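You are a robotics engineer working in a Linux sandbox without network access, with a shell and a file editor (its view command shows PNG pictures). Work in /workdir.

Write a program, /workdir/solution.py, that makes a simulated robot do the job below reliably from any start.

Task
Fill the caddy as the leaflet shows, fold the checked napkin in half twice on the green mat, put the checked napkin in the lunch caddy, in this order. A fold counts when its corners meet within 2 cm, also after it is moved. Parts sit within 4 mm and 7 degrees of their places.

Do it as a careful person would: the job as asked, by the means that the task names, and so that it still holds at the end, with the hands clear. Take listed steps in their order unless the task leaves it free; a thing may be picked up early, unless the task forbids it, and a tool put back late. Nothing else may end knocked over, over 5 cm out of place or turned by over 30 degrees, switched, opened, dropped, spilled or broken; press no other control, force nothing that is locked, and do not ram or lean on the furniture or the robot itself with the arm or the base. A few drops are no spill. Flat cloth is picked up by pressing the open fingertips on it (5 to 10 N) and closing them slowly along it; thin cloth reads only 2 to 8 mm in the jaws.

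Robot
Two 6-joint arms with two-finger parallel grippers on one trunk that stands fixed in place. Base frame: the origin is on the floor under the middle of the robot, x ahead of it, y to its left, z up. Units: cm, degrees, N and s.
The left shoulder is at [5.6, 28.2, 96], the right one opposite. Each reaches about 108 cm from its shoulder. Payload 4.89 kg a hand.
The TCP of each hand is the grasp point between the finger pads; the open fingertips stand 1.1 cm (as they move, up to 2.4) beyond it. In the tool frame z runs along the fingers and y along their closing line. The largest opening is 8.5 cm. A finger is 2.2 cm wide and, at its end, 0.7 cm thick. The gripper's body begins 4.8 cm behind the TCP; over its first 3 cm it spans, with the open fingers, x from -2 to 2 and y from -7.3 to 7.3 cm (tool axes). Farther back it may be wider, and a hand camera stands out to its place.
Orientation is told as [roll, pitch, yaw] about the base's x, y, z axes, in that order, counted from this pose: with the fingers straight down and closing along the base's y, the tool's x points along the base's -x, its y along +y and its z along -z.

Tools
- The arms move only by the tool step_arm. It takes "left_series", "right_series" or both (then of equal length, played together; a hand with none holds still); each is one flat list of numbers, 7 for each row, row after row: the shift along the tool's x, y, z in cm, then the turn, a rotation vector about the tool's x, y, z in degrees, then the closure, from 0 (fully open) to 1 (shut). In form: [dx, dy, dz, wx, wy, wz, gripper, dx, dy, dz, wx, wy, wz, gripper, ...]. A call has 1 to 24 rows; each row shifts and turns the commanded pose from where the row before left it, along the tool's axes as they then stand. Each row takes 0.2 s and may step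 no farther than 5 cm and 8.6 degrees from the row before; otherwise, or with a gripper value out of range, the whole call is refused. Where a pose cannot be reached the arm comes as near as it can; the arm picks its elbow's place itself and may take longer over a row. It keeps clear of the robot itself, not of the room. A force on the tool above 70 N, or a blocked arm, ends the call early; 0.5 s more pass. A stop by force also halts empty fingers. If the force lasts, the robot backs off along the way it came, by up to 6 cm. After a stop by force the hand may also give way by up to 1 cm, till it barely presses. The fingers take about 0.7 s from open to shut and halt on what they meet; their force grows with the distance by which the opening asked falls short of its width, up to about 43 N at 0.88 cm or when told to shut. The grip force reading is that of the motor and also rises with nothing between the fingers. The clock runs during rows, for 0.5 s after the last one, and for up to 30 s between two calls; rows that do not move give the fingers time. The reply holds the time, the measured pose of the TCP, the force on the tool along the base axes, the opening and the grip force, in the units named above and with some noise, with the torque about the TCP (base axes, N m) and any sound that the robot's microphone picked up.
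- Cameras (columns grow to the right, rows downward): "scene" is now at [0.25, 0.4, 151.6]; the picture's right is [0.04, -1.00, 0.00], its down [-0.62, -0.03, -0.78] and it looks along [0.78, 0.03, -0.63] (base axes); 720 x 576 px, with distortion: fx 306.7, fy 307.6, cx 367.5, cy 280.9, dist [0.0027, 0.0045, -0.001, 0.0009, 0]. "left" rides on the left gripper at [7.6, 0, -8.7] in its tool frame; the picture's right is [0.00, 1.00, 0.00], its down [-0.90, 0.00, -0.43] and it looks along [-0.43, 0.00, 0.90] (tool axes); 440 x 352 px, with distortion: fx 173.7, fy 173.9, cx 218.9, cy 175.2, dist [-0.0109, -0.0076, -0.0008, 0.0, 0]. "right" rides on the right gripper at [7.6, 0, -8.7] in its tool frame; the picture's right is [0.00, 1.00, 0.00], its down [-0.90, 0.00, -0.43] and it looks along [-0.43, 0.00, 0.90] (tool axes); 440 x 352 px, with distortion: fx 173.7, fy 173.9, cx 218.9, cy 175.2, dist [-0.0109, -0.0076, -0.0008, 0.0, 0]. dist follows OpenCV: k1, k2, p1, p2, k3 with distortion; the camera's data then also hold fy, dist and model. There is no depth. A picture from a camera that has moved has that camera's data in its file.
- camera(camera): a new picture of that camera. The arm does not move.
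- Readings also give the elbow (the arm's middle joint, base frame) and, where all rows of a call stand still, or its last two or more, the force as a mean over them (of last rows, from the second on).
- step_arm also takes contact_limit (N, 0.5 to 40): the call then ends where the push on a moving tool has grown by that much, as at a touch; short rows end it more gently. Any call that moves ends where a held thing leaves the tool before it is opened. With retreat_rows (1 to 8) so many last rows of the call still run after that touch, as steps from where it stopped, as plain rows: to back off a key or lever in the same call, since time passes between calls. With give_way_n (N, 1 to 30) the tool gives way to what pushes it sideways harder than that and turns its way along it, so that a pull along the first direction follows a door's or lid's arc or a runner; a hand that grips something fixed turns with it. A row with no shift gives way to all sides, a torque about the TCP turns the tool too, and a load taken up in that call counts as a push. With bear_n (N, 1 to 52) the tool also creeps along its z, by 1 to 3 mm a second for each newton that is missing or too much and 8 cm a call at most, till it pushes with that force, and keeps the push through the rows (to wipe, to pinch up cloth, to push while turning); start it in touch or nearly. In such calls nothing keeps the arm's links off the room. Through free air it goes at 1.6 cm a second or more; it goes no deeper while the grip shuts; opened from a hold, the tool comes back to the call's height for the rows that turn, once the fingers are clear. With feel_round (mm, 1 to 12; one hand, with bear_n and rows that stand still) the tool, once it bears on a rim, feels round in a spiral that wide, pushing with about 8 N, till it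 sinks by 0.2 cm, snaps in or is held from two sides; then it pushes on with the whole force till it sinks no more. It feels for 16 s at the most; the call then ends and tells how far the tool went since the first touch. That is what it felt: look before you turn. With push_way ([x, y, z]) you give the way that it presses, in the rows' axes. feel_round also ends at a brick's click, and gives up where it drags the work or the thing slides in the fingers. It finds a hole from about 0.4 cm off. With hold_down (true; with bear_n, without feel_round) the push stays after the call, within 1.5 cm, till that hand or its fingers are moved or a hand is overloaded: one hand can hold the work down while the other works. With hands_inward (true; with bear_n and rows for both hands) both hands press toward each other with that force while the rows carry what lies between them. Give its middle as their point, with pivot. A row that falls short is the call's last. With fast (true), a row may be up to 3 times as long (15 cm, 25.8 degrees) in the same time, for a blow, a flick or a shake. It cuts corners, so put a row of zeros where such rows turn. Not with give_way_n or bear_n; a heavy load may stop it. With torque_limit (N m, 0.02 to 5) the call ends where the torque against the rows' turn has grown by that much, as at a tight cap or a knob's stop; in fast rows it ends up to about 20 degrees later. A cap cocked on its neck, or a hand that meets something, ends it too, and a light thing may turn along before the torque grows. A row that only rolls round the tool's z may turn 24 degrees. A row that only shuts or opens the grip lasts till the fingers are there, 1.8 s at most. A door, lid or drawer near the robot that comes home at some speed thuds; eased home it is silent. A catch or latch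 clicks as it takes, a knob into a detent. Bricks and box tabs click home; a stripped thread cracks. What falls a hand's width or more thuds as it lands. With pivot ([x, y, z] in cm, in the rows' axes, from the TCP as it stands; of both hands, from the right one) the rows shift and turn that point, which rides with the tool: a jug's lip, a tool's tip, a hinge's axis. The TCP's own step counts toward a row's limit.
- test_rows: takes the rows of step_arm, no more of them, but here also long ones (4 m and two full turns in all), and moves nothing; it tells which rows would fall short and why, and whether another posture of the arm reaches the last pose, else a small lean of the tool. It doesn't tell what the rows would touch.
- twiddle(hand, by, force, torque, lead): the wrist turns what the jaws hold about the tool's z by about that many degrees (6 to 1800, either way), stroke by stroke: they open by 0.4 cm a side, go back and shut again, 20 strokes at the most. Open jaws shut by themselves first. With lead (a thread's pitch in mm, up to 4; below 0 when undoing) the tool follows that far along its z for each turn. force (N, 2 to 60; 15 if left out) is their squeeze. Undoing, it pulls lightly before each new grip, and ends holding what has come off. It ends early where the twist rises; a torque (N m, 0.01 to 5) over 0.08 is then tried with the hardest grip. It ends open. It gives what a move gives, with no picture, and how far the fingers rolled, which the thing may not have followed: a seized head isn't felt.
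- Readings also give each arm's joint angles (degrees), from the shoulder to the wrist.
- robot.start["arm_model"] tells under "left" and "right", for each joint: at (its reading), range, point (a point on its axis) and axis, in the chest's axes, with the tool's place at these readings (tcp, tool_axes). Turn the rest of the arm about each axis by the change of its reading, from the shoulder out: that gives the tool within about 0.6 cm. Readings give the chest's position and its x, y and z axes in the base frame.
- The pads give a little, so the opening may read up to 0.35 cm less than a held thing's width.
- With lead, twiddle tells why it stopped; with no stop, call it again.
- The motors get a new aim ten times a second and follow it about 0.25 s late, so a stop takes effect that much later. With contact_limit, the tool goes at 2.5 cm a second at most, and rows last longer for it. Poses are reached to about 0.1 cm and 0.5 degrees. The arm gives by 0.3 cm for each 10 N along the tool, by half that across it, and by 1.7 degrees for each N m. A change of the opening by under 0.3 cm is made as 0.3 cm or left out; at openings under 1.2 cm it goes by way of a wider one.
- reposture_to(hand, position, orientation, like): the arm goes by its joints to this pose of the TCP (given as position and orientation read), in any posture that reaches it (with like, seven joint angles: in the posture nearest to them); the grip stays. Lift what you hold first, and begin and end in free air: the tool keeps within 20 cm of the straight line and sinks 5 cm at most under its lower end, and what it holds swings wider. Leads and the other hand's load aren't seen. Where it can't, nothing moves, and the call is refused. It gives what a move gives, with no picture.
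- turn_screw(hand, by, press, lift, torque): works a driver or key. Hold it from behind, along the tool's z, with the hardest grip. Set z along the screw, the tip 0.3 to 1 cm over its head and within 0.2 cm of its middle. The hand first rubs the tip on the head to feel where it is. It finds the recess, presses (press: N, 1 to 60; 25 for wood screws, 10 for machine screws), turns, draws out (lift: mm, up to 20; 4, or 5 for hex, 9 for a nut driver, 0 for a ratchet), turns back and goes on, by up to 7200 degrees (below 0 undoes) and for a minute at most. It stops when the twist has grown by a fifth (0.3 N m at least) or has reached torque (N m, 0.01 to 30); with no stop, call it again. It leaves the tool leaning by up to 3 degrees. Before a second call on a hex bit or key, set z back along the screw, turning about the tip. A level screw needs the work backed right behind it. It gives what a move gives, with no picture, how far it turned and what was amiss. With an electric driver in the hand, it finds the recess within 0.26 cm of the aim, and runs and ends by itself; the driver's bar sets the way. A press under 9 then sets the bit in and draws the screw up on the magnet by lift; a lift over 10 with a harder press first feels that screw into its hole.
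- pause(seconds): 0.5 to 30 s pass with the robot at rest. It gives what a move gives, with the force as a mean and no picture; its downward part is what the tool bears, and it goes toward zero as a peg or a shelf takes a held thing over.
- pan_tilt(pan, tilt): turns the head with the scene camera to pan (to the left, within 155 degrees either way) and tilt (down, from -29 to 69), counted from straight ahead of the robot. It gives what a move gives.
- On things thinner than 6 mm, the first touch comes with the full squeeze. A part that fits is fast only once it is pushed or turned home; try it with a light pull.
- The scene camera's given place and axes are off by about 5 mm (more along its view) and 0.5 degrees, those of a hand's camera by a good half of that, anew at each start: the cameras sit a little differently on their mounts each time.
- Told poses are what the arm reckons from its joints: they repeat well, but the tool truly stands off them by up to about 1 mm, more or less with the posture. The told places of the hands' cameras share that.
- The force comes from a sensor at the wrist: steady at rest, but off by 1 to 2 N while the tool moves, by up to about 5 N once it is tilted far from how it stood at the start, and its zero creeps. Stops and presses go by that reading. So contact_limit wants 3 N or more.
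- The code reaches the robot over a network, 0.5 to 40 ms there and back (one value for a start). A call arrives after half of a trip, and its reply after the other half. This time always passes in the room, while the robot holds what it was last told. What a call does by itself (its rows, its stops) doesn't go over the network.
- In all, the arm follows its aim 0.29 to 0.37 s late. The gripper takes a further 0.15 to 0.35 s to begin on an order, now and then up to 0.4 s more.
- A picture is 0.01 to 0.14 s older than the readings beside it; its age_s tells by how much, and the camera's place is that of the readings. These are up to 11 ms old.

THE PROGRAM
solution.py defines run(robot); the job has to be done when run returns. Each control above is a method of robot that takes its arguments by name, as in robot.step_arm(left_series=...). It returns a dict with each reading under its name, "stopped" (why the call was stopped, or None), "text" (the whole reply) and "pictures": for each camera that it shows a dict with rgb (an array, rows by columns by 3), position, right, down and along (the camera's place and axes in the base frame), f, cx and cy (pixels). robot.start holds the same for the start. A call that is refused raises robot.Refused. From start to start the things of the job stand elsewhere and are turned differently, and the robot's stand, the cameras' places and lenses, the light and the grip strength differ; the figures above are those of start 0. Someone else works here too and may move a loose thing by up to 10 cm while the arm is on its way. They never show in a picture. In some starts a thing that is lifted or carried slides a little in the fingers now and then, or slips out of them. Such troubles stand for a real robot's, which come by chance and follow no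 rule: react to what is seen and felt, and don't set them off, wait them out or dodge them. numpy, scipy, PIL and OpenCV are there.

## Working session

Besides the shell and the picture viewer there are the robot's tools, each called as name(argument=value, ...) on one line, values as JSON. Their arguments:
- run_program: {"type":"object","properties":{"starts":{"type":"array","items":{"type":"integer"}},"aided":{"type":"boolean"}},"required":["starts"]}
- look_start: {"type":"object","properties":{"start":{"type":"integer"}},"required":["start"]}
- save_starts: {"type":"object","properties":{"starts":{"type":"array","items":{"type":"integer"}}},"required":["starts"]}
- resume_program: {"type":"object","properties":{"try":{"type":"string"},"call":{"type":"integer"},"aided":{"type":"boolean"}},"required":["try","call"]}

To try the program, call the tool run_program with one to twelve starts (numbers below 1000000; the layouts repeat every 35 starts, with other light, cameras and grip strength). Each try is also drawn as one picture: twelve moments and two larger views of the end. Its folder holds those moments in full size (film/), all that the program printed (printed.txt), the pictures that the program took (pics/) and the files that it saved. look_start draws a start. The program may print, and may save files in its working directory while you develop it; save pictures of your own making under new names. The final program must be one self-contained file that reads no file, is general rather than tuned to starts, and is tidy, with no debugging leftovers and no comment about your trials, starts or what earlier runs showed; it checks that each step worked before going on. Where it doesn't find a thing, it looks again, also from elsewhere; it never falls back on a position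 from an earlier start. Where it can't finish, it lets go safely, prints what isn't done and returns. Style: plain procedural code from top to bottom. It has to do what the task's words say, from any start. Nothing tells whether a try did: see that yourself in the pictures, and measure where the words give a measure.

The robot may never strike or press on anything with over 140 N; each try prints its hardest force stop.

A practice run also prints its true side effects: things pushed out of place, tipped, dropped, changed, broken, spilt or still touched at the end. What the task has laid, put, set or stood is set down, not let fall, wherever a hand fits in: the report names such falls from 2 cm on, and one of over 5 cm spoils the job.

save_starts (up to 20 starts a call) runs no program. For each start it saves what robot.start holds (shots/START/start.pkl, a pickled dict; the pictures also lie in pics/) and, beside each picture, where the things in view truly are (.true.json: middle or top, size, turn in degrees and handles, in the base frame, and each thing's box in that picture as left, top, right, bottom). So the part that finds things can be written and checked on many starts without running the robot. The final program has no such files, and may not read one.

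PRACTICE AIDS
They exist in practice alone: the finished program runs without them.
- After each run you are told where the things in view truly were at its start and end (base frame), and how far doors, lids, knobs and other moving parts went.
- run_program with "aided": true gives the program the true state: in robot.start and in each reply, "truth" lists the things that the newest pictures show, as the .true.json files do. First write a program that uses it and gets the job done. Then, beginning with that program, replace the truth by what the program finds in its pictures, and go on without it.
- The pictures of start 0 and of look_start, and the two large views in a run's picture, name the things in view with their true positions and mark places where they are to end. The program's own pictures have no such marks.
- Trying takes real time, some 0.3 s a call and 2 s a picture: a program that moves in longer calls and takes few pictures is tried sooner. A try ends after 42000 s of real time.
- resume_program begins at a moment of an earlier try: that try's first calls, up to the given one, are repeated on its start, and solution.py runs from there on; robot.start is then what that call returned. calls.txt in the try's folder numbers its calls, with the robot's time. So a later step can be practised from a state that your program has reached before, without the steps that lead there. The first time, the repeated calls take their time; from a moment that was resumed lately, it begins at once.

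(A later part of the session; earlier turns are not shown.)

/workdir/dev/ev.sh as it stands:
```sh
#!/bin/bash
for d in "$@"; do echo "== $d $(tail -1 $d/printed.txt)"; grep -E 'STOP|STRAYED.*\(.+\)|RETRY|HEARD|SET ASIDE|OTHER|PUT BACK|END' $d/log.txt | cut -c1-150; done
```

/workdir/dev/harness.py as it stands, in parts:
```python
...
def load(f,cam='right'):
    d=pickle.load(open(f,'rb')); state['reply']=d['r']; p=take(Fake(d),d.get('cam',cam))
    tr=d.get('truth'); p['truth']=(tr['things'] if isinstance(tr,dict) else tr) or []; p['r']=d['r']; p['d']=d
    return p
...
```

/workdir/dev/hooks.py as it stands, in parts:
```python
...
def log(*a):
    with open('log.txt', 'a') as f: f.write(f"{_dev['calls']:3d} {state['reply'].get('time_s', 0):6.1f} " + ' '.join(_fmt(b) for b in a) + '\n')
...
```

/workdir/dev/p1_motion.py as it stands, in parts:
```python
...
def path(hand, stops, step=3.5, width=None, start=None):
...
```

run_program(starts=[507,510,495,497,499,500,502,503,504,505,506,509], aided=true)

```text
start 507: the program ran to its end; ended at 750 s after 394 calls; force stops 0; side effects: none; picture: runs/033_start507/film.png
truly, at the start (base frame, cm): salt shaker middle [68.6, 5.3, 77.3], turned -114.0 degrees; pepper shaker middle [86.5, 5.6, 77.3], turned -57.0 degrees; dill shaker middle [79.2, 10.6, 77.3], turned -84.0 degrees; match safe middle [68.6, -38.0, 77.8], turned -109.0 degrees; oil bottle middle [81.3, -28.5, 78.8], turned -98.0 degrees; enamel cup middle [71.2, 13.7, 76.5], turned -104.0 degrees; enamel cup middle [78.6, 3.7, 76.5], turned -78.0 degrees; enamel cup middle [73.2, -30.9, 76.5], turned -76.0 degrees; enamel cup middle [82.8, -39.0, 76.5], turned -77.0 degrees; checked napkin middle [97.3, 26.6, 74.0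], its own corners [[81.3, 40.4, 74.2], [83.4, 10.6, 74.0], [113.4, 12.8, 74.0], [111.2, 42.7, 74.0]], 100% lying open; green mat top [102.5, -1.5, 74.0], turned -90.0 degrees; lunch caddy top [74.2, -13.0, 74.6], turned -90.0 degrees; lunch caddy middle [80.5, -13.0, 76.0], turned -90.0 degrees; wing nut middle [94.0, 47.0, 76.9], turned -10.0 degrees; nylon washer middle [94.0, 52.0, 76.9], turned 180.0 degrees; crank handle middle [99.0, 46.9, 77.5], turned 180.0 degrees
truly, at the end (base frame, cm): salt shaker middle [88.3, -4.9, 77.9], turned -114.0 degrees; pepper shaker middle [88.4, -10.3, 77.9], turned -56.0 degrees; dill shaker middle [88.4, -15.6, 77.9], turned -83.0 degrees; match safe middle [88.3, -21.1, 78.4], turned -108.0 degrees; oil bottle middle [94.5, -20.3, 79.4], turned -137.0 degrees; enamel cup middle [94.5, -5.5, 81.2], turned -119.0 degrees; enamel cup middle [94.5, -12.9, 81.2], turned -85.0 degrees; enamel cup middle [94.5, -12.9, 77.1], turned -87.0 degrees; enamel cup middle [94.5, -5.5, 77.1], turned -81.0 degrees; checked napkin middle [74.1, -12.7, 75.1], its own corners [[66.8, -5.8, 74.6], [68.2, -6.2, 74.9], [68.0, -5.5, 74.8], [66.9, -5.5, 74.6]], 26% lying open; green mat top [102.5, -1.5, 74.0], turned -90.0 degrees; lunch caddy top [74.2, -13.0, 74.6], turned -90.0 degrees; lunch caddy middle [80.5, -13.0, 76.0], turned -90.0 degrees; nylon washer middle [94.0, 52.0, 76.9], turned 180.0 degrees; wing nut middle [94.0, 47.0, 76.9], turned -10.0 degrees; axle spacer middle [94.0, 57.0, 76.7], turned 180.0 degrees
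Done.

start 510: the program ran to its end; ended at 502 s after 276 calls; force stops 0; side effects: none; picture: runs/033_start510/film.png
truly, at the start (base frame, cm): salt shaker middle [69.0, 5.2, 77.3], turned -91.0 degrees; pepper shaker middle [85.0, 4.0, 77.3], turned -82.0 degrees; dill shaker middle [77.3, 10.5, 77.3], turned -68.0 degrees; match safe middle [72.0, -39.0, 77.8], turned -98.0 degrees; oil bottle middle [81.1, -31.1, 78.8], turned -72.0 degrees; enamel cup middle [67.6, 12.9, 76.5], turned -112.0 degrees; enamel cup middle [77.2, 3.6, 76.5], turned -85.0 degrees; enamel cup middle [69.5, -32.6, 76.5], turned -88.0 degrees; enamel cup middle [81.2, -39.6, 76.5], turned -81.0 degrees; checked napkin middle [97.7, 26.5, 74.0], its own corners [[81.9, 40.6, 74.2], [83.5, 10.8, 74.0], [113.5, 12.4, 74.0], [111.9, 42.3, 74.0]], 100% lying open; green mat top [102.5, -1.5, 74.0], turned -90.0 degrees; lunch caddy top [74.2, -13.0, 74.6], turned -90.0 degrees; lunch caddy middle [80.5, -13.0, 76.0], turned -90.0 degrees
truly, at the end (base frame, cm): salt shaker middle [88.4, -5.0, 77.9], turned -90.0 degrees; pepper shaker middle [88.5, -10.3, 77.9], turned -82.0 degrees; dill shaker middle [88.5, -15.6, 77.9], turned -68.0 degrees; match safe middle [88.5, -21.2, 78.4], turned -97.0 degrees; oil bottle middle [94.5, -20.4, 79.4], turned -71.0 degrees; enamel cup middle [94.5, -13.0, 77.1], turned -81.0 degrees; enamel cup middle [94.5, -13.0, 81.2], turned -80.0 degrees; enamel cup middle [94.4, -5.5, 81.2], turned -48.0 degrees; enamel cup middle [94.5, -5.5, 77.1], turned -101.0 degrees; checked napkin middle [73.9, -12.3, 75.1], its own corners [[67.3, -6.4, 75.4], [66.8, -6.1, 75.6], [66.9, -5.1, 75.9], [66.9, -6.1, 75.2]], 25%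 lying open; green mat top [102.5, -1.5, 74.0], turned -90.0 degrees; lunch caddy top [74.2, -13.0, 74.6], turned -90.0 degrees; lunch caddy middle [80.5, -13.0, 76.0], turned -90.0 degrees; nylon washer middle [94.0, 52.0, 76.9], turned 180.0 degrees; wing nut middle [94.0, 47.0, 76.9], turned -10.0 degrees; axle spacer middle [94.0, 57.0, 76.7], turned 180.0 degrees
Done.

start 495: the program ran to its end; ended at 480 s after 265 calls; force stops 0; side effects: none; picture: runs/033_start495/film.png
truly, at the start (base frame, cm): salt shaker middle [67.3, -1.9, 77.3], turned -87.0 degrees; pepper shaker middle [87.7, 0.2, 77.3], turned -71.0 degrees; dill shaker middle [81.9, 5.5, 77.3], turned -106.0 degrees; match safe middle [69.7, -43.7, 77.8], turned -83.0 degrees; oil bottle middle [81.5, -36.4, 78.8], turned -88.0 degrees; enamel cup middle [69.8, 7.3, 76.5], turned -75.0 degrees; enamel cup middle [79.2, -1.1, 76.5], turned -94.0 degrees; enamel cup middle [71.6, -35.8, 76.5], turned -107.0 degrees; enamel cup middle [81.7, -44.9, 76.5], turned -90.0 degrees; checked napkin middle [92.0, 24.0, 74.0], its own corners [[77.0, 38.9, 74.2], [77.0, 9.0, 74.0], [107.0, 9.0, 74.0], [107.0, 39.0, 74.0]], 100% lying open; green mat top [102.5, -6.5, 74.0], turned -90.0 degrees; lunch caddy top [74.2, -18.0, 74.6], turned -90.0 degrees; wing nut middle [94.0, 42.0, 76.9], turned -10.0 degrees; nylon washer middle [94.0, 47.0, 76.9], turned 180.0 degrees; crank handle middle [99.0, 42.0, 77.5], turned -180.0 degrees; lunch caddy middle [80.5, -18.0, 76.0], turned -90.0 degrees
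truly, at the end (base frame, cm): salt shaker middle [88.5, -9.8, 77.9], turned -122.0 degrees; pepper shaker middle [88.4, -15.3, 77.9], turned -45.0 degrees; dill shaker middle [88.5, -20.6, 77.9], turned -106.0 degrees; match safe middle [88.5, -26.1, 78.4], turned -83.0 degrees; oil bottle middle [94.6, -25.3, 79.4], turned -88.0 degrees; enamel cup middle [94.5, -10.5, 77.1], turned -85.0 degrees; enamel cup middle [94.5, -17.9, 81.2], turned -104.0 degrees; enamel cup middle [94.4, -10.5, 81.2], turned -142.0 degrees; enamel cup middle [94.5, -17.9, 77.1], turned -110.0 degrees; checked napkin middle [73.9, -17.5, 75.0], its own corners [[67.3, -11.0, 74.7], [67.7, -11.2, 74.8], [67.5, -10.5, 75.0], [67.1, -10.6, 74.6]], 26% lying open; green mat top [102.5, -6.5, 74.0], turned -90.0 degrees; lunch caddy top [74.2, -18.0, 74.6], turned -90.0 degrees; lunch caddy middle [80.5, -18.0, 76.0], turned -90.0 degrees; nylon washer middle [94.0, 47.0, 76.9], turned 180.0 degrees; wing nut middle [94.0, 42.0, 76.9], turned -10.0 degrees; axle spacer middle [94.0, 52.0, 76.7], turned -180.0 degrees
Done.

start 497: the program ran to its end; ended at 488 s after 266 calls; force stops 0; side effects: none; picture: runs/033_start497/film.png
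truly, at the start (base frame, cm): salt shaker middle [67.6, -0.7, 77.3], turned -81.0 degrees; pepper shaker middle [87.8, -1.3, 77.3], turned -92.0 degrees; dill shaker middle [76.9, 5.9, 77.3], turned -113.0 degrees; match safe middle [72.4, -45.0, 77.8], turned -65.0 degrees; oil bottle middle [77.4, -33.9, 78.8], turned -91.0 degrees; enamel cup middle [68.7, 7.6, 76.5], turned -97.0 degrees; enamel cup middle [80.2, -0.8, 76.5], turned -90.0 degrees; enamel cup middle [67.3, -37.5, 76.5], turned -97.0 degrees; enamel cup middle [82.2, -42.6, 76.5], turned -88.0 degrees; checked napkin middle [92.0, 23.9, 74.0], its own corners [[77.0, 38.8, 74.2], [77.0, 9.0, 74.0], [107.0, 8.9, 74.0], [107.0, 39.0, 74.0]], 100% lying open; green mat top [102.5, -6.5, 74.0], turned -90.0 degrees; lunch caddy top [74.2, -18.0, 74.6], turned -90.0 degrees; lunch caddy middle [80.5, -18.0, 76.0], turned -90.0 degrees
truly, at the end (base frame, cm): salt shaker middle [88.4, -9.9, 77.9], turned -81.0 degrees; pepper shaker middle [88.4, -15.2, 77.9], turned -112.0 degrees; dill shaker middle [88.4, -20.7, 77.9], turned -113.0 degrees; match safe middle [88.5, -26.0, 78.4], turned -64.0 degrees; oil bottle middle [94.5, -25.3, 79.4], turned -121.0 degrees; enamel cup middle [94.5, -10.6, 81.2], turned -133.0 degrees; enamel cup middle [94.4, -18.0, 81.2], turned -104.0 degrees; enamel cup middle [94.5, -10.6, 77.1], turned -92.0 degrees; enamel cup middle [94.5, -17.9, 77.1], turned -57.0 degrees; checked napkin middle [74.4, -17.7, 75.0], its own corners [[67.4, -10.7, 74.7], [67.9, -11.5, 74.7], [68.0, -10.4, 74.8], [67.3, -10.3, 74.6]], 26% lying open; green mat top [102.5, -6.5, 74.0], turned -90.0 degrees; lunch caddy top [74.2, -18.0, 74.6], turned -90.0 degrees; lunch caddy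 middle [80.5, -18.0, 76.0], turned -90.0 degrees; nylon washer middle [94.0, 47.0, 76.9], turned 180.0 degrees; wing nut middle [94.0, 42.0, 76.9], turned -10.0 degrees; axle spacer middle [94.0, 52.0, 76.7], turned 180.0 degrees
Done.

start 499: the program ran to its end; ended at 507 s after 271 calls; force stops 0; side effects: none; picture: runs/033_start499/film.png
truly, at the start (base frame, cm): salt shaker middle [68.5, 3.4, 77.3], turned -109.0 degrees; pepper shaker middle [89.0, 2.4, 77.3], turned -67.0 degrees; dill shaker middle [80.1, 9.2, 77.3], turned -99.0 degrees; match safe middle [69.3, -39.3, 77.8], turned -79.0 degrees; oil bottle middle [82.4, -29.5, 78.8], turned -81.0 degrees; enamel cup middle [71.6, 15.1, 76.5], turned -111.0 degrees; enamel cup middle [78.4, 3.0, 76.5], turned -92.0 degrees; enamel cup middle [71.9, -31.4, 76.5], turned -55.0 degrees; enamel cup middle [84.5, -37.5, 76.5], turned -88.0 degrees; checked napkin middle [92.0, 28.9, 74.0], its own corners [[77.0, 43.8, 74.2], [77.0, 14.0, 74.0], [107.0, 13.9, 74.0], [107.0, 44.0, 74.0]], 100% lying open; green mat top [102.5, -1.5, 74.0], turned -90.0 degrees; lunch caddy top [74.2, -13.0, 74.6], turned -90.0 degrees; lunch caddy middle [80.5, -13.0, 76.0], turned -90.0 degrees
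truly, at the end (base frame, cm): salt shaker middle [88.4, -5.0, 77.9], turned -108.0 degrees; pepper shaker middle [88.6, -10.4, 77.9], turned -127.0 degrees; dill shaker middle [88.5, -15.7, 77.9], turned -99.0 degrees; match safe middle [88.5, -21.2, 78.4], turned -79.0 degrees; oil bottle middle [94.7, -20.4, 79.4], turned -96.0 degrees; enamel cup middle [94.6, -5.7, 77.1], turned -113.0 degrees; enamel cup middle [94.6, -13.1, 81.2], turned -132.0 degrees; enamel cup middle [94.5, -13.1, 77.1], turned -81.0 degrees; enamel cup middle [94.6, -5.7, 81.2], turned -123.0 degrees; checked napkin middle [73.7, -12.7, 75.1], its own corners [[66.7, -5.9, 74.7], [67.3, -7.3, 75.4], [67.3, -6.2, 75.4], [66.7, -5.6, 74.6]], 24% lying open; green mat top [102.5, -1.5, 74.0], turned -90.0 degrees; lunch caddy top [74.2, -13.0, 74.6], turned -90.0 degrees; lunch caddy middle [80.5, -13.0, 76.0], turned -90.0 degrees; wing nut middle [94.0, 47.0, 76.9], turned -10.0 degrees; axle spacer middle [94.0, 57.0, 76.7], turned 180.0 degrees; crank handle middle [99.0, 46.9, 77.5], turned 180.0 degrees
Done.

start 500: the program ran to its end; ended at 545 s after 309 calls; force stops 0; side effects: none; picture: runs/033_start500/film.png
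truly, at the start (base frame, cm): salt shaker middle [74.6, -3.3, 77.3], turned -85.0 degrees; pepper shaker middle [95.2, -2.3, 77.3], turned -64.0 degrees; dill shaker middle [86.7, 5.3, 77.3], turned -70.0 degrees; match safe middle [74.0, -43.5, 77.8], turned -85.0 degrees; oil bottle middle [83.3, -35.4, 78.8], turned -104.0 degrees; enamel cup middle [73.3, 6.7, 76.5], turned -83.0 degrees; enamel cup middle [83.0, -1.7, 76.5], turned -91.0 degrees; enamel cup middle [75.3, -34.5, 76.5], turned -98.0 degrees; enamel cup middle [87.2, -44.1, 76.5], turned -107.0 degrees; checked napkin middle [97.0, 23.9, 74.0], its own corners [[82.0, 38.8, 74.2], [82.0, 9.0, 74.0], [112.0, 8.9, 74.0], [112.0, 39.0, 74.0]], 100% lying open; green mat top [107.5, -6.5, 74.0], turned -90.0 degrees; lunch caddy top [79.2, -18.0, 74.6], turned -90.0 degrees; lunch caddy middle [85.5, -18.0, 76.0], turned -90.0 degrees
truly, at the end (base frame, cm): salt shaker middle [93.4, -9.8, 77.9], turned -160.0 degrees; pepper shaker middle [93.3, -15.2, 77.9], turned -59.0 degrees; dill shaker middle [93.4, -20.6, 77.9], turned -70.0 degrees; match safe middle [93.3, -26.0, 78.4], turned -86.0 degrees; oil bottle middle [99.5, -25.3, 79.4], turned -103.0 degrees; enamel cup middle [99.6, -10.5, 77.1], turned -83.0 degrees; enamel cup middle [99.4, -18.0, 81.2], turned -106.0 degrees; enamel cup middle [99.6, -10.4, 81.2], turned -25.0 degrees; enamel cup middle [99.4, -17.9, 77.1], turned -71.0 degrees; checked napkin middle [78.9, -17.0, 75.0], its own corners [[71.8, -10.9, 74.6], [72.3, -10.8, 74.7], [72.5, -10.1, 74.7], [71.9, -10.6, 74.6]], 24% lying open; green mat top [107.5, -6.5, 74.0], turned -90.0 degrees; lunch caddy top [79.2, -18.0, 74.6], turned -90.0 degrees; lunch caddy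 middle [85.5, -18.0, 76.0], turned -90.0 degrees; nylon washer middle [99.0, 47.0, 76.9], turned 180.0 degrees; wing nut middle [99.0, 42.0, 76.9], turned -10.0 degrees; axle spacer middle [99.0, 52.0, 76.7], turned 180.0 degrees
Done.

start 502: the program ran to its end; ended at 496 s after 275 calls; force stops 0; side effects: none; picture: runs/033_start502/film.png
truly, at the start (base frame, cm): salt shaker middle [73.1, -4.8, 77.3], turned -69.0 degrees; pepper shaker middle [89.5, -5.7, 77.3], turned -111.0 degrees; dill shaker middle [79.4, -0.6, 77.3], turned -105.0 degrees; match safe middle [67.5, -49.8, 77.8], turned -84.0 degrees; oil bottle middle [84.2, -41.3, 78.8], turned -126.0 degrees; enamel cup middle [68.6, 3.9, 76.5], turned -83.0 degrees; enamel cup middle [81.0, -7.1, 76.5], turned -88.0 degrees; enamel cup middle [69.7, -40.9, 76.5], turned -72.0 degrees; enamel cup middle [81.5, -48.9, 76.5], turned -83.0 degrees; checked napkin middle [92.0, 18.9, 74.0], its own corners [[77.0, 33.8, 74.2], [77.0, 4.0, 74.0], [107.0, 3.9, 74.0], [107.0, 34.0, 74.0]], 100% lying open; green mat top [102.5, -11.5, 74.0], turned -90.0 degrees; lunch caddy top [74.2, -23.0, 74.6], turned -90.0 degrees; lunch caddy middle [80.5, -23.0, 76.0], turned -90.0 degrees
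truly, at the end (base frame, cm): salt shaker middle [88.4, -14.9, 77.9], turned -70.0 degrees; pepper shaker middle [88.4, -20.2, 77.9], turned -112.0 degrees; dill shaker middle [88.5, -25.7, 77.9], turned -104.0 degrees; match safe middle [88.4, -31.1, 78.4], turned -84.0 degrees; oil bottle middle [94.6, -30.4, 79.4], turned -126.0 degrees; enamel cup middle [94.6, -15.7, 77.1], turned -82.0 degrees; enamel cup middle [94.5, -23.1, 81.2], turned -133.0 degrees; enamel cup middle [94.5, -23.1, 77.1], turned -92.0 degrees; enamel cup middle [94.5, -15.6, 81.2], turned -116.0 degrees; checked napkin middle [73.8, -22.2, 75.0], its own corners [[66.6, -15.9, 74.6], [67.4, -16.0, 75.2], [67.5, -15.3, 75.8], [66.8, -15.3, 74.6]], 25% lying open; green mat top [102.5, -11.5, 74.0], turned -90.0 degrees; lunch caddy top [74.2, -23.0, 74.6], turned -90.0 degrees; lunch caddy middle [80.5, -23.0, 76.0], turned -90.0 degrees; nylon washer middle [94.0, 42.0, 76.9], turned 180.0 degrees; wing nut middle [94.0, 37.0, 76.9], turned -10.0 degrees; axle spacer middle [94.0, 47.0, 76.7], turned 180.0 degrees
Done.

start 503: the program ran to its end; ended at 506 s after 289 calls; force stops 0; side effects: none; picture: runs/033_start503/film.png
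truly, at the start (base frame, cm): salt shaker middle [67.3, 5.0, 77.3], turned -74.0 degrees; pepper shaker middle [88.3, 5.7, 77.3], turned -108.0 degrees; dill shaker middle [81.3, 11.0, 77.3], turned -87.0 degrees; match safe middle [73.5, -37.9, 77.8], turned -72.0 degrees; oil bottle middle [81.6, -32.5, 78.8], turned -96.0 degrees; enamel cup middle [71.1, 12.8, 76.5], turned -104.0 degrees; enamel cup middle [77.1, 3.7, 76.5], turned -108.0 degrees; enamel cup middle [73.1, -30.7, 76.5], turned -69.0 degrees; enamel cup middle [83.4, -39.7, 76.5], turned -84.0 degrees; checked napkin middle [92.0, 28.9, 74.0], its own corners [[77.0, 43.8, 74.2], [77.0, 14.0, 74.0], [107.0, 13.9, 74.0], [107.0, 44.0, 74.0]], 100% lying open; green mat top [102.5, -1.5, 74.0], turned -90.0 degrees; lunch caddy top [74.2, -13.0, 74.6], turned -90.0 degrees; lunch caddy middle [80.5, -13.0, 76.0], turned -90.0 degrees
truly, at the end (base frame, cm): salt shaker middle [88.6, -4.9, 77.9], turned -74.0 degrees; pepper shaker middle [88.5, -10.2, 77.9], turned -104.0 degrees; dill shaker middle [88.5, -15.7, 77.9], turned -87.0 degrees; match safe middle [88.5, -21.0, 78.4], turned -72.0 degrees; oil bottle middle [94.6, -20.5, 79.4], turned -96.0 degrees; enamel cup middle [94.6, -5.6, 77.1], turned -114.0 degrees; enamel cup middle [94.6, -5.7, 81.2], turned -154.0 degrees; enamel cup middle [94.5, -13.0, 77.1], turned -19.0 degrees; enamel cup middle [94.5, -12.9, 81.2], turned -124.0 degrees; checked napkin middle [73.5, -12.6, 75.0], its own corners [[66.4, -6.0, 74.7], [67.6, -6.8, 74.9], [67.4, -5.6, 74.8], [66.4, -5.4, 74.6]], 26% lying open; green mat top [102.5, -1.5, 74.0], turned -90.0 degrees; lunch caddy top [74.2, -13.0, 74.6], turned -90.0 degrees; lunch caddy middle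 [80.5, -13.0, 76.0], turned -90.0 degrees; nylon washer middle [94.0, 52.0, 76.9], turned 180.0 degrees; wing nut middle [94.0, 47.0, 76.9], turned -10.0 degrees; axle spacer middle [94.0, 57.0, 76.7], turned 180.0 degrees
Done.

start 504: the program ran to its end; ended at 465 s after 264 calls; force stops 0; side effects: none; picture: runs/033_start504/film.png
truly, at the start (base frame, cm): salt shaker middle [69.0, -4.9, 77.3], turned -114.0 degrees; pepper shaker middle [86.3, -4.9, 77.3], turned -77.0 degrees; dill shaker middle [76.9, 0.8, 77.3], turned -116.0 degrees; match safe middle [68.8, -48.9, 77.8], turned -92.0 degrees; oil bottle middle [79.4, -38.5, 78.8], turned -80.0 degrees; enamel cup middle [68.1, 4.5, 76.5], turned -75.0 degrees; enamel cup middle [76.8, -7.3, 76.5], turned -92.0 degrees; enamel cup middle [69.9, -40.5, 76.5], turned -72.0 degrees; enamel cup middle [79.0, -48.0, 76.5], turned -105.0 degrees; checked napkin middle [92.0, 19.0, 74.0], its own corners [[77.0, 33.9, 74.2], [77.0, 4.0, 74.0], [107.0, 4.0, 74.0], [107.0, 34.0, 74.0]], 100% lying open; green mat top [102.5, -11.5, 74.0], turned -90.0 degrees; lunch caddy top [74.2, -23.0, 74.6], turned -90.0 degrees; lunch caddy middle [80.5, -23.0, 76.0], turned -90.0 degrees
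truly, at the end (base frame, cm): salt shaker middle [88.4, -15.0, 77.9], turned -114.0 degrees; pepper shaker middle [88.5, -20.4, 77.9], turned -77.0 degrees; dill shaker middle [88.5, -25.7, 77.9], turned -115.0 degrees; match safe middle [88.4, -31.1, 78.4], turned -92.0 degrees; oil bottle middle [94.6, -30.4, 79.4], turned -119.0 degrees; enamel cup middle [94.4, -15.7, 77.1], turned -66.0 degrees; enamel cup middle [94.4, -23.1, 81.2], turned -142.0 degrees; enamel cup middle [94.5, -15.7, 81.2], turned -107.0 degrees; enamel cup middle [94.5, -23.1, 77.1], turned -120.0 degrees; checked napkin middle [74.9, -21.5, 75.4], its own corners [[67.3, -15.9, 74.9], [67.4, -16.7, 75.4], [67.9, -15.9, 75.9], [67.0, -15.7, 74.6]], 24% lying open; green mat top [102.5, -11.5, 74.0], turned -90.0 degrees; lunch caddy top [74.2, -23.0, 74.6], turned -90.0 degrees; lunch caddy middle [80.5, -23.0, 76.0], turned -90.0 degrees; nylon washer middle [94.0, 42.0, 76.9], turned 180.0 degrees; wing nut middle [94.0, 37.0, 76.9], turned -10.0 degrees; axle spacer middle [94.0, 47.0, 76.7], turned -180.0 degrees
Done.

start 505: the program ran to its end; ended at 583 s after 321 calls; force stops 0; side effects: none; picture: runs/033_start505/film.png
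truly, at the start (base frame, cm): salt shaker middle [70.2, 4.3, 77.3], turned -80.0 degrees; pepper shaker middle [88.2, 2.9, 77.3], turned -86.0 degrees; dill shaker middle [79.2, 11.2, 77.3], turned -102.0 degrees; match safe middle [72.4, -39.8, 77.8], turned -88.0 degrees; oil bottle middle [79.4, -31.8, 78.8], turned -82.0 degrees; enamel cup middle [68.0, 13.0, 76.5], turned -86.0 degrees; enamel cup middle [81.7, 3.2, 76.5], turned -100.0 degrees; enamel cup middle [67.3, -31.7, 76.5], turned -92.0 degrees; enamel cup middle [80.0, -38.9, 76.5], turned -88.0 degrees; checked napkin middle [92.0, 28.9, 74.0], its own corners [[77.0, 43.8, 74.2], [77.0, 14.0, 74.0], [107.0, 13.9, 74.0], [107.0, 44.0, 74.0]], 100% lying open; green mat top [102.5, -1.5, 74.0], turned -90.0 degrees; lunch caddy top [74.2, -13.0, 74.6], turned -90.0 degrees; lunch caddy middle [80.5, -13.0, 76.0], turned -90.0 degrees
truly, at the end (base frame, cm): salt shaker middle [88.3, -4.9, 77.9], turned -80.0 degrees; pepper shaker middle [88.3, -10.2, 77.9], turned -107.0 degrees; dill shaker middle [88.2, -15.7, 77.9], turned 112.0 degrees; match safe middle [88.4, -21.1, 78.4], turned -87.0 degrees; oil bottle middle [94.4, -20.3, 79.4], turned -141.0 degrees; enamel cup middle [94.4, -13.0, 77.1], turned -75.0 degrees; enamel cup middle [94.4, -12.9, 81.2], turned -100.0 degrees; enamel cup middle [94.5, -5.6, 77.1], turned -92.0 degrees; enamel cup middle [94.4, -5.5, 81.2], turned -122.0 degrees; checked napkin middle [73.6, -12.1, 75.0], its own corners [[66.3, -5.8, 74.7], [67.3, -6.1, 74.7], [67.2, -5.3, 75.0], [66.3, -5.6, 74.6]], 26% lying open; green mat top [102.5, -1.5, 74.0], turned -90.0 degrees; lunch caddy top [74.2, -13.0, 74.6], turned -90.0 degrees; lunch caddy middle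 [80.5, -13.0, 76.0], turned -90.0 degrees; nylon washer middle [94.0, 52.0, 76.9], turned 180.0 degrees; wing nut middle [94.0, 47.0, 76.9], turned -10.0 degrees; axle spacer middle [94.0, 57.0, 76.7], turned 180.0 degrees
Done.

start 506: the program ran to its end; ended at 496 s after 269 calls; force stops 0; side effects: none; picture: runs/033_start506/film.png
truly, at the start (base frame, cm): salt shaker middle [70.7, 6.2, 77.3], turned -82.0 degrees; pepper shaker middle [87.1, 3.3, 77.3], turned -82.0 degrees; dill shaker middle [79.9, 10.9, 77.3], turned -80.0 degrees; match safe middle [70.5, -39.0, 77.8], turned -79.0 degrees; oil bottle middle [82.1, -32.3, 78.8], turned -64.0 degrees; enamel cup middle [72.0, 12.9, 76.5], turned -90.0 degrees; enamel cup middle [80.1, 3.9, 76.5], turned -97.0 degrees; enamel cup middle [70.4, -32.2, 76.5], turned -97.0 degrees; enamel cup middle [81.5, -39.6, 76.5], turned -102.0 degrees; checked napkin middle [92.0, 28.9, 74.0], its own corners [[77.0, 43.8, 74.2], [77.0, 14.0, 74.0], [107.0, 13.9, 74.0], [107.0, 44.0, 74.0]], 100% lying open; green mat top [102.5, -1.5, 74.0], turned -90.0 degrees; lunch caddy top [74.2, -13.0, 74.6], turned -90.0 degrees
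truly, at the end (base frame, cm): salt shaker middle [88.4, -5.0, 77.9], turned -82.0 degrees; pepper shaker middle [88.6, -10.3, 77.9], turned -112.0 degrees; dill shaker middle [88.5, -15.7, 77.9], turned -80.0 degrees; match safe middle [88.5, -21.0, 78.4], turned -80.0 degrees; oil bottle middle [94.7, -20.4, 79.4], turned -64.0 degrees; enamel cup middle [94.5, -13.1, 77.1], turned -136.0 degrees; enamel cup middle [94.6, -13.1, 81.2], turned -97.0 degrees; enamel cup middle [94.4, -5.8, 81.2], turned -36.0 degrees; enamel cup middle [94.4, -5.8, 77.1], turned -136.0 degrees; checked napkin middle [74.1, -12.6, 74.9], its own corners [[66.9, -5.7, 74.7], [67.5, -6.4, 74.7], [67.5, -5.6, 75.0], [67.0, -5.5, 74.6]], 26% lying open; green mat top [102.5, -1.5, 74.0], turned -90.0 degrees; lunch caddy top [74.2, -13.0, 74.6], turned -90.0 degrees; lunch caddy middle [80.5, -13.0, 76.0], turned -90.0 degrees; nylon washer middle [94.0, 52.0, 76.9], turned 180.0 degrees; wing nut middle [94.0, 47.0, 76.9], turned -10.0 degrees; axle spacer middle [94.0, 57.0, 76.7], turned 180.0 degrees
Done.

start 509: the program ran to its end; ended at 512 s after 278 calls; force stops 0; side effects: none; picture: runs/033_start509/film.png
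truly, at the start (base frame, cm): salt shaker middle [72.1, 3.1, 77.3], turned -113.0 degrees; pepper shaker middle [90.9, 6.3, 77.3], turned -103.0 degrees; dill shaker middle [79.6, 11.3, 77.3], turned -95.0 degrees; match safe middle [69.0, -37.5, 77.8], turned -89.0 degrees; oil bottle middle [80.7, -31.0, 78.8], turned -86.0 degrees; enamel cup middle [71.4, 11.3, 76.5], turned -104.0 degrees; enamel cup middle [80.2, 3.5, 76.5], turned -83.0 degrees; enamel cup middle [69.5, -30.4, 76.5], turned -91.0 degrees; enamel cup middle [77.3, -39.0, 76.5], turned -95.0 degrees; checked napkin middle [92.0, 28.9, 74.0], its own corners [[77.0, 43.8, 74.2], [77.0, 14.0, 74.0], [107.0, 13.9, 74.0], [107.0, 44.0, 74.0]], 100% lying open; green mat top [102.5, -1.5, 74.0], turned -90.0 degrees; lunch caddy top [74.2, -13.0, 74.6], turned -90.0 degrees; lunch caddy middle [80.5, -13.0, 76.0], turned -90.0 degrees
truly, at the end (base frame, cm): salt shaker middle [88.4, -4.8, 77.9], turned -148.0 degrees; pepper shaker middle [88.5, -10.2, 77.9], turned -103.0 degrees; dill shaker middle [88.5, -15.6, 77.9], turned -95.0 degrees; match safe middle [88.4, -21.2, 78.4], turned -89.0 degrees; oil bottle middle [94.6, -20.3, 79.4], turned -85.0 degrees; enamel cup middle [94.5, -12.9, 77.1], turned -78.0 degrees; enamel cup middle [94.5, -13.0, 81.2], turned -88.0 degrees; enamel cup middle [94.5, -5.5, 81.2], turned -30.0 degrees; enamel cup middle [94.4, -5.6, 77.1], turned -100.0 degrees; checked napkin middle [74.1, -12.4, 75.1], its own corners [[67.5, -6.2, 75.7], [67.0, -6.3, 75.8], [67.0, -5.6, 75.8], [67.4, -5.9, 75.7]], 24% lying open; green mat top [102.5, -1.5, 74.0], turned -90.0 degrees; lunch caddy top [74.2, -13.0, 74.6], turned -90.0 degrees; lunch caddy middle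 [80.5, -13.0, 76.0], turned -90.0 degrees; nylon washer middle [94.0, 52.0, 76.9], turned 180.0 degrees; wing nut middle [94.0, 47.0, 76.9], turned -10.0 degrees; axle spacer middle [94.0, 57.0, 76.7], turned 180.0 degrees
Done.
```

```bash
cd /workdir; dev/ev.sh runs/033_*
```

```text
== runs/033_start495 Done.
265  480.3 END real 1407.93
== runs/033_start497 Done.
266  487.9 END real 1373.72
== runs/033_start499 Done.
271  506.6 END real 1452.99
== runs/033_start500 Done.
309  544.9 END real 1589.04
== runs/033_start502 Done.
 36   64.3 RETRY cup
275  496.4 END real 1451.77
== runs/033_start503 Done.
289  506.3 END real 1506.04
== runs/033_start504 Done.
264  464.5 END real 1352.91
== runs/033_start505 Done.
 79  147.6 STOP stopped in row 7 (right hand): the held thing left the tool; the commanded pose is now the measured one
 80  147.6 RETRY oil
133  248.4 STOP stopped in row 6 (right hand): the held thing left the tool; the commanded pose is now the measured one
134  248.4 RETRY dill
160  302.0 RETRY dill
321  582.9 END real 1594.79
== runs/033_start506 Done.
269  495.6 END real 1446.06
== runs/033_start507 Done.
123  260.6 STOP stopped in row 4 (right hand): the held thing left the tool; the commanded pose is now the measured one
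124  260.6 RETRY cup
209  422.4 RETRY pepper
394  750.0 END real 1843.47
== runs/033_start509 Done.
278  511.5 END real 1481.96
== runs/033_start510 Done.
276  501.6 END real 1449.96
```

```bash
cd /workdir; cat > dev/t32.py <<'E'
import sys,re,glob,pickle,os,numpy as np
np.set_printoptions(precision=1,suppress=True,linewidth=200,sign=' ',floatmode='fixed')
def corners(f):
    d=pickle.load(open(f,'rb'))
    for t in d['truth']:
        if t['name']=='checked napkin' and 'own_corners' in t: return np.array(t['own_corners'])
def stages(run):
    fs={int(os.path.basename(f)[1:-4]):f for f in glob.glob(run+'/c*.pkl')}
    ev=[(int(l.split()[0]),l.split()[2]) for l in open(run+'/log.txt') if len(l.split())>2 and l.split()[2] in ('taken','down','open','FOLDED','STOWED','lifted','over')]
    return [(tag,corners(fs[min(k for k in fs if k>n)])) for n,tag in ev]
if __name__=='__main__':
    rows={}
    for run in sys.argv[1:]:
        st=stages(run); tags=[t for t,_ in st]
        if tags.count('FOLDED')!=2: print(run,'odd',tags); continue
        get=lambda tag,k:[c for t,c in st if t==tag][k]
        r={}
        for name,c in (('1down',get('down',0)),('1fold',get('FOLDED',0))): r[name]=np.r_[(c[0]-c[3])[:2],(c[1]-c[2])[:2]]
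        for name,c in (('2down',get('down',1)),('2fold',get('FOLDED',1))): r[name]=np.r_[(c[1]-c[0])[:2],(c[2]-c[3])[:2],(c[0]-c[3])[:2],(c[1]-c[2])[:2]]
        for name,c in (('3taken',get('taken',2)),('3stowed',get('STOWED',0))): r[name]=np.r_[(c[1]-c[0])[:2],(c[2]-c[3])[:2],(c[0]-c[3])[:2],(c[1]-c[2])[:2],max(np.linalg.norm(a-b) for a in c for b in c)]
        for k in r: rows.setdefault(k,[]).append(r[k])
        print(run[-3:],r['1fold'],r['2fold'],r['3stowed'])
    np.set_printoptions(precision=2)
    for k in rows: print(k,'mean',np.mean(rows[k],0),'sd',np.std(rows[k],0))
E
python dev/t32.py runs/033_*
```

```text
495 [-0.3 -0.5 -0.5  0.1] [-0.4  0.0 -0.5  0.1  0.0  0.8  0.1  0.7] [ 0.4 -0.2  0.4  0.1  0.2 -0.4  0.2 -0.7  0.9]
497 [-0.3 -0.5 -0.8  0.2] [-0.2  0.8 -0.6  0.2 -0.2  0.5  0.2  1.1] [ 0.5 -0.8  0.7 -0.1  0.1 -0.4 -0.1 -1.1  1.3]
499 [-0.1 -0.3 -0.7 -0.1] [-0.3  1.5 -0.8  1.0  0.1  0.3  0.6  0.8] [ 0.6 -1.4  0.6 -0.6  0.0 -0.3  0.0 -1.1  2.0]
500 [-0.1 -0.2 -0.4 -0.1] [-0.7 -0.2 -0.6 -0.3  0.2  0.4  0.1  0.5] [ 0.5  0.1  0.6  0.5 -0.1 -0.3 -0.2 -0.7  1.1]
502 [-0.1 -0.3 -0.5  0.3] [-0.7  0.5 -0.7  0.2  0.1  0.2  0.1  0.5] [ 0.8 -0.1  0.7  0.0 -0.2 -0.6 -0.1 -0.7  1.6]
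503 [-0.4 -0.3 -0.8  0.3] [-1.0  0.7 -1.0  0.5  0.2  0.9  0.2  1.1] [ 1.2 -0.8  1.0 -0.2  0.0 -0.6  0.2 -1.2  1.9]
504 [-0.3 -0.1 -0.5  0.0] [ 0.0  0.5  0.1  0.4  0.3  0.4  0.2  0.5] [ 0.1 -0.8  0.9 -0.2  0.3 -0.2 -0.5 -0.8  1.6]
505 [-0.1 -0.5 -0.6  0.0] [-0.7  0.2 -1.1 -0.2 -0.1  0.3  0.3  0.7] [ 1.0 -0.3  0.9  0.3  0.0 -0.2  0.1 -0.8  1.1]
506 [-0.3 -0.2 -0.8  0.1] [-0.6  0.5 -0.7  0.3  0.1  0.5  0.2  0.7] [ 0.6 -0.7  0.5 -0.1 -0.1 -0.2  0.0 -0.8  1.0]
507 [-0.3 -0.4 -0.8  0.0] [-1.3  0.3 -1.1  0.1  0.1  0.6 -0.1  0.8] [ 1.4 -0.4  1.1  0.0 -0.1 -0.3  0.2 -0.7  1.5]
509 [-0.1 -0.3 -0.7 -0.1] [ 0.5  0.0  0.4 -0.1  0.3  0.4  0.4  0.5] [-0.5 -0.1 -0.4  0.3  0.1 -0.3  0.0 -0.7  0.8]
510 [-0.2 -0.6 -0.5  0.0] [ 0.3 -0.5  0.2 -0.4  0.3  0.8  0.4  0.7] [-0.5  0.3  0.0  1.0  0.4 -0.3 -0.1 -1.0  1.4]
1down mean [-2.42 -0.43 -2.82  0.12] sd [ 0.11  0.10  0.11  0.08]
1fold mean [-0.22 -0.35 -0.63  0.06] sd [ 0.11  0.14  0.14  0.14]
2down mean [-2.76  0.34 -2.67  0.18  0.08  0.49 -0.00  0.65] sd [ 0.63  0.55  0.66  0.44  0.13  0.19  0.06  0.21]
2fold mean [-0.43  0.36 -0.53  0.15  0.12  0.51  0.23  0.72] sd [ 0.50  0.50  0.48  0.37  0.15  0.21  0.17  0.20]
3taken mean [ 0.32 -0.28  0.36  0.19 -0.11 -0.38 -0.15 -0.86  1.17] sd [ 0.42  0.46  0.38  0.35  0.10  0.15  0.13  0.17  0.25]
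3stowed mean [ 0.51 -0.43  0.58  0.08  0.05 -0.34 -0.03 -0.86  1.35] sd [ 0.56  0.46  0.41  0.39  0.17  0.13  0.19  0.18  0.36]
```

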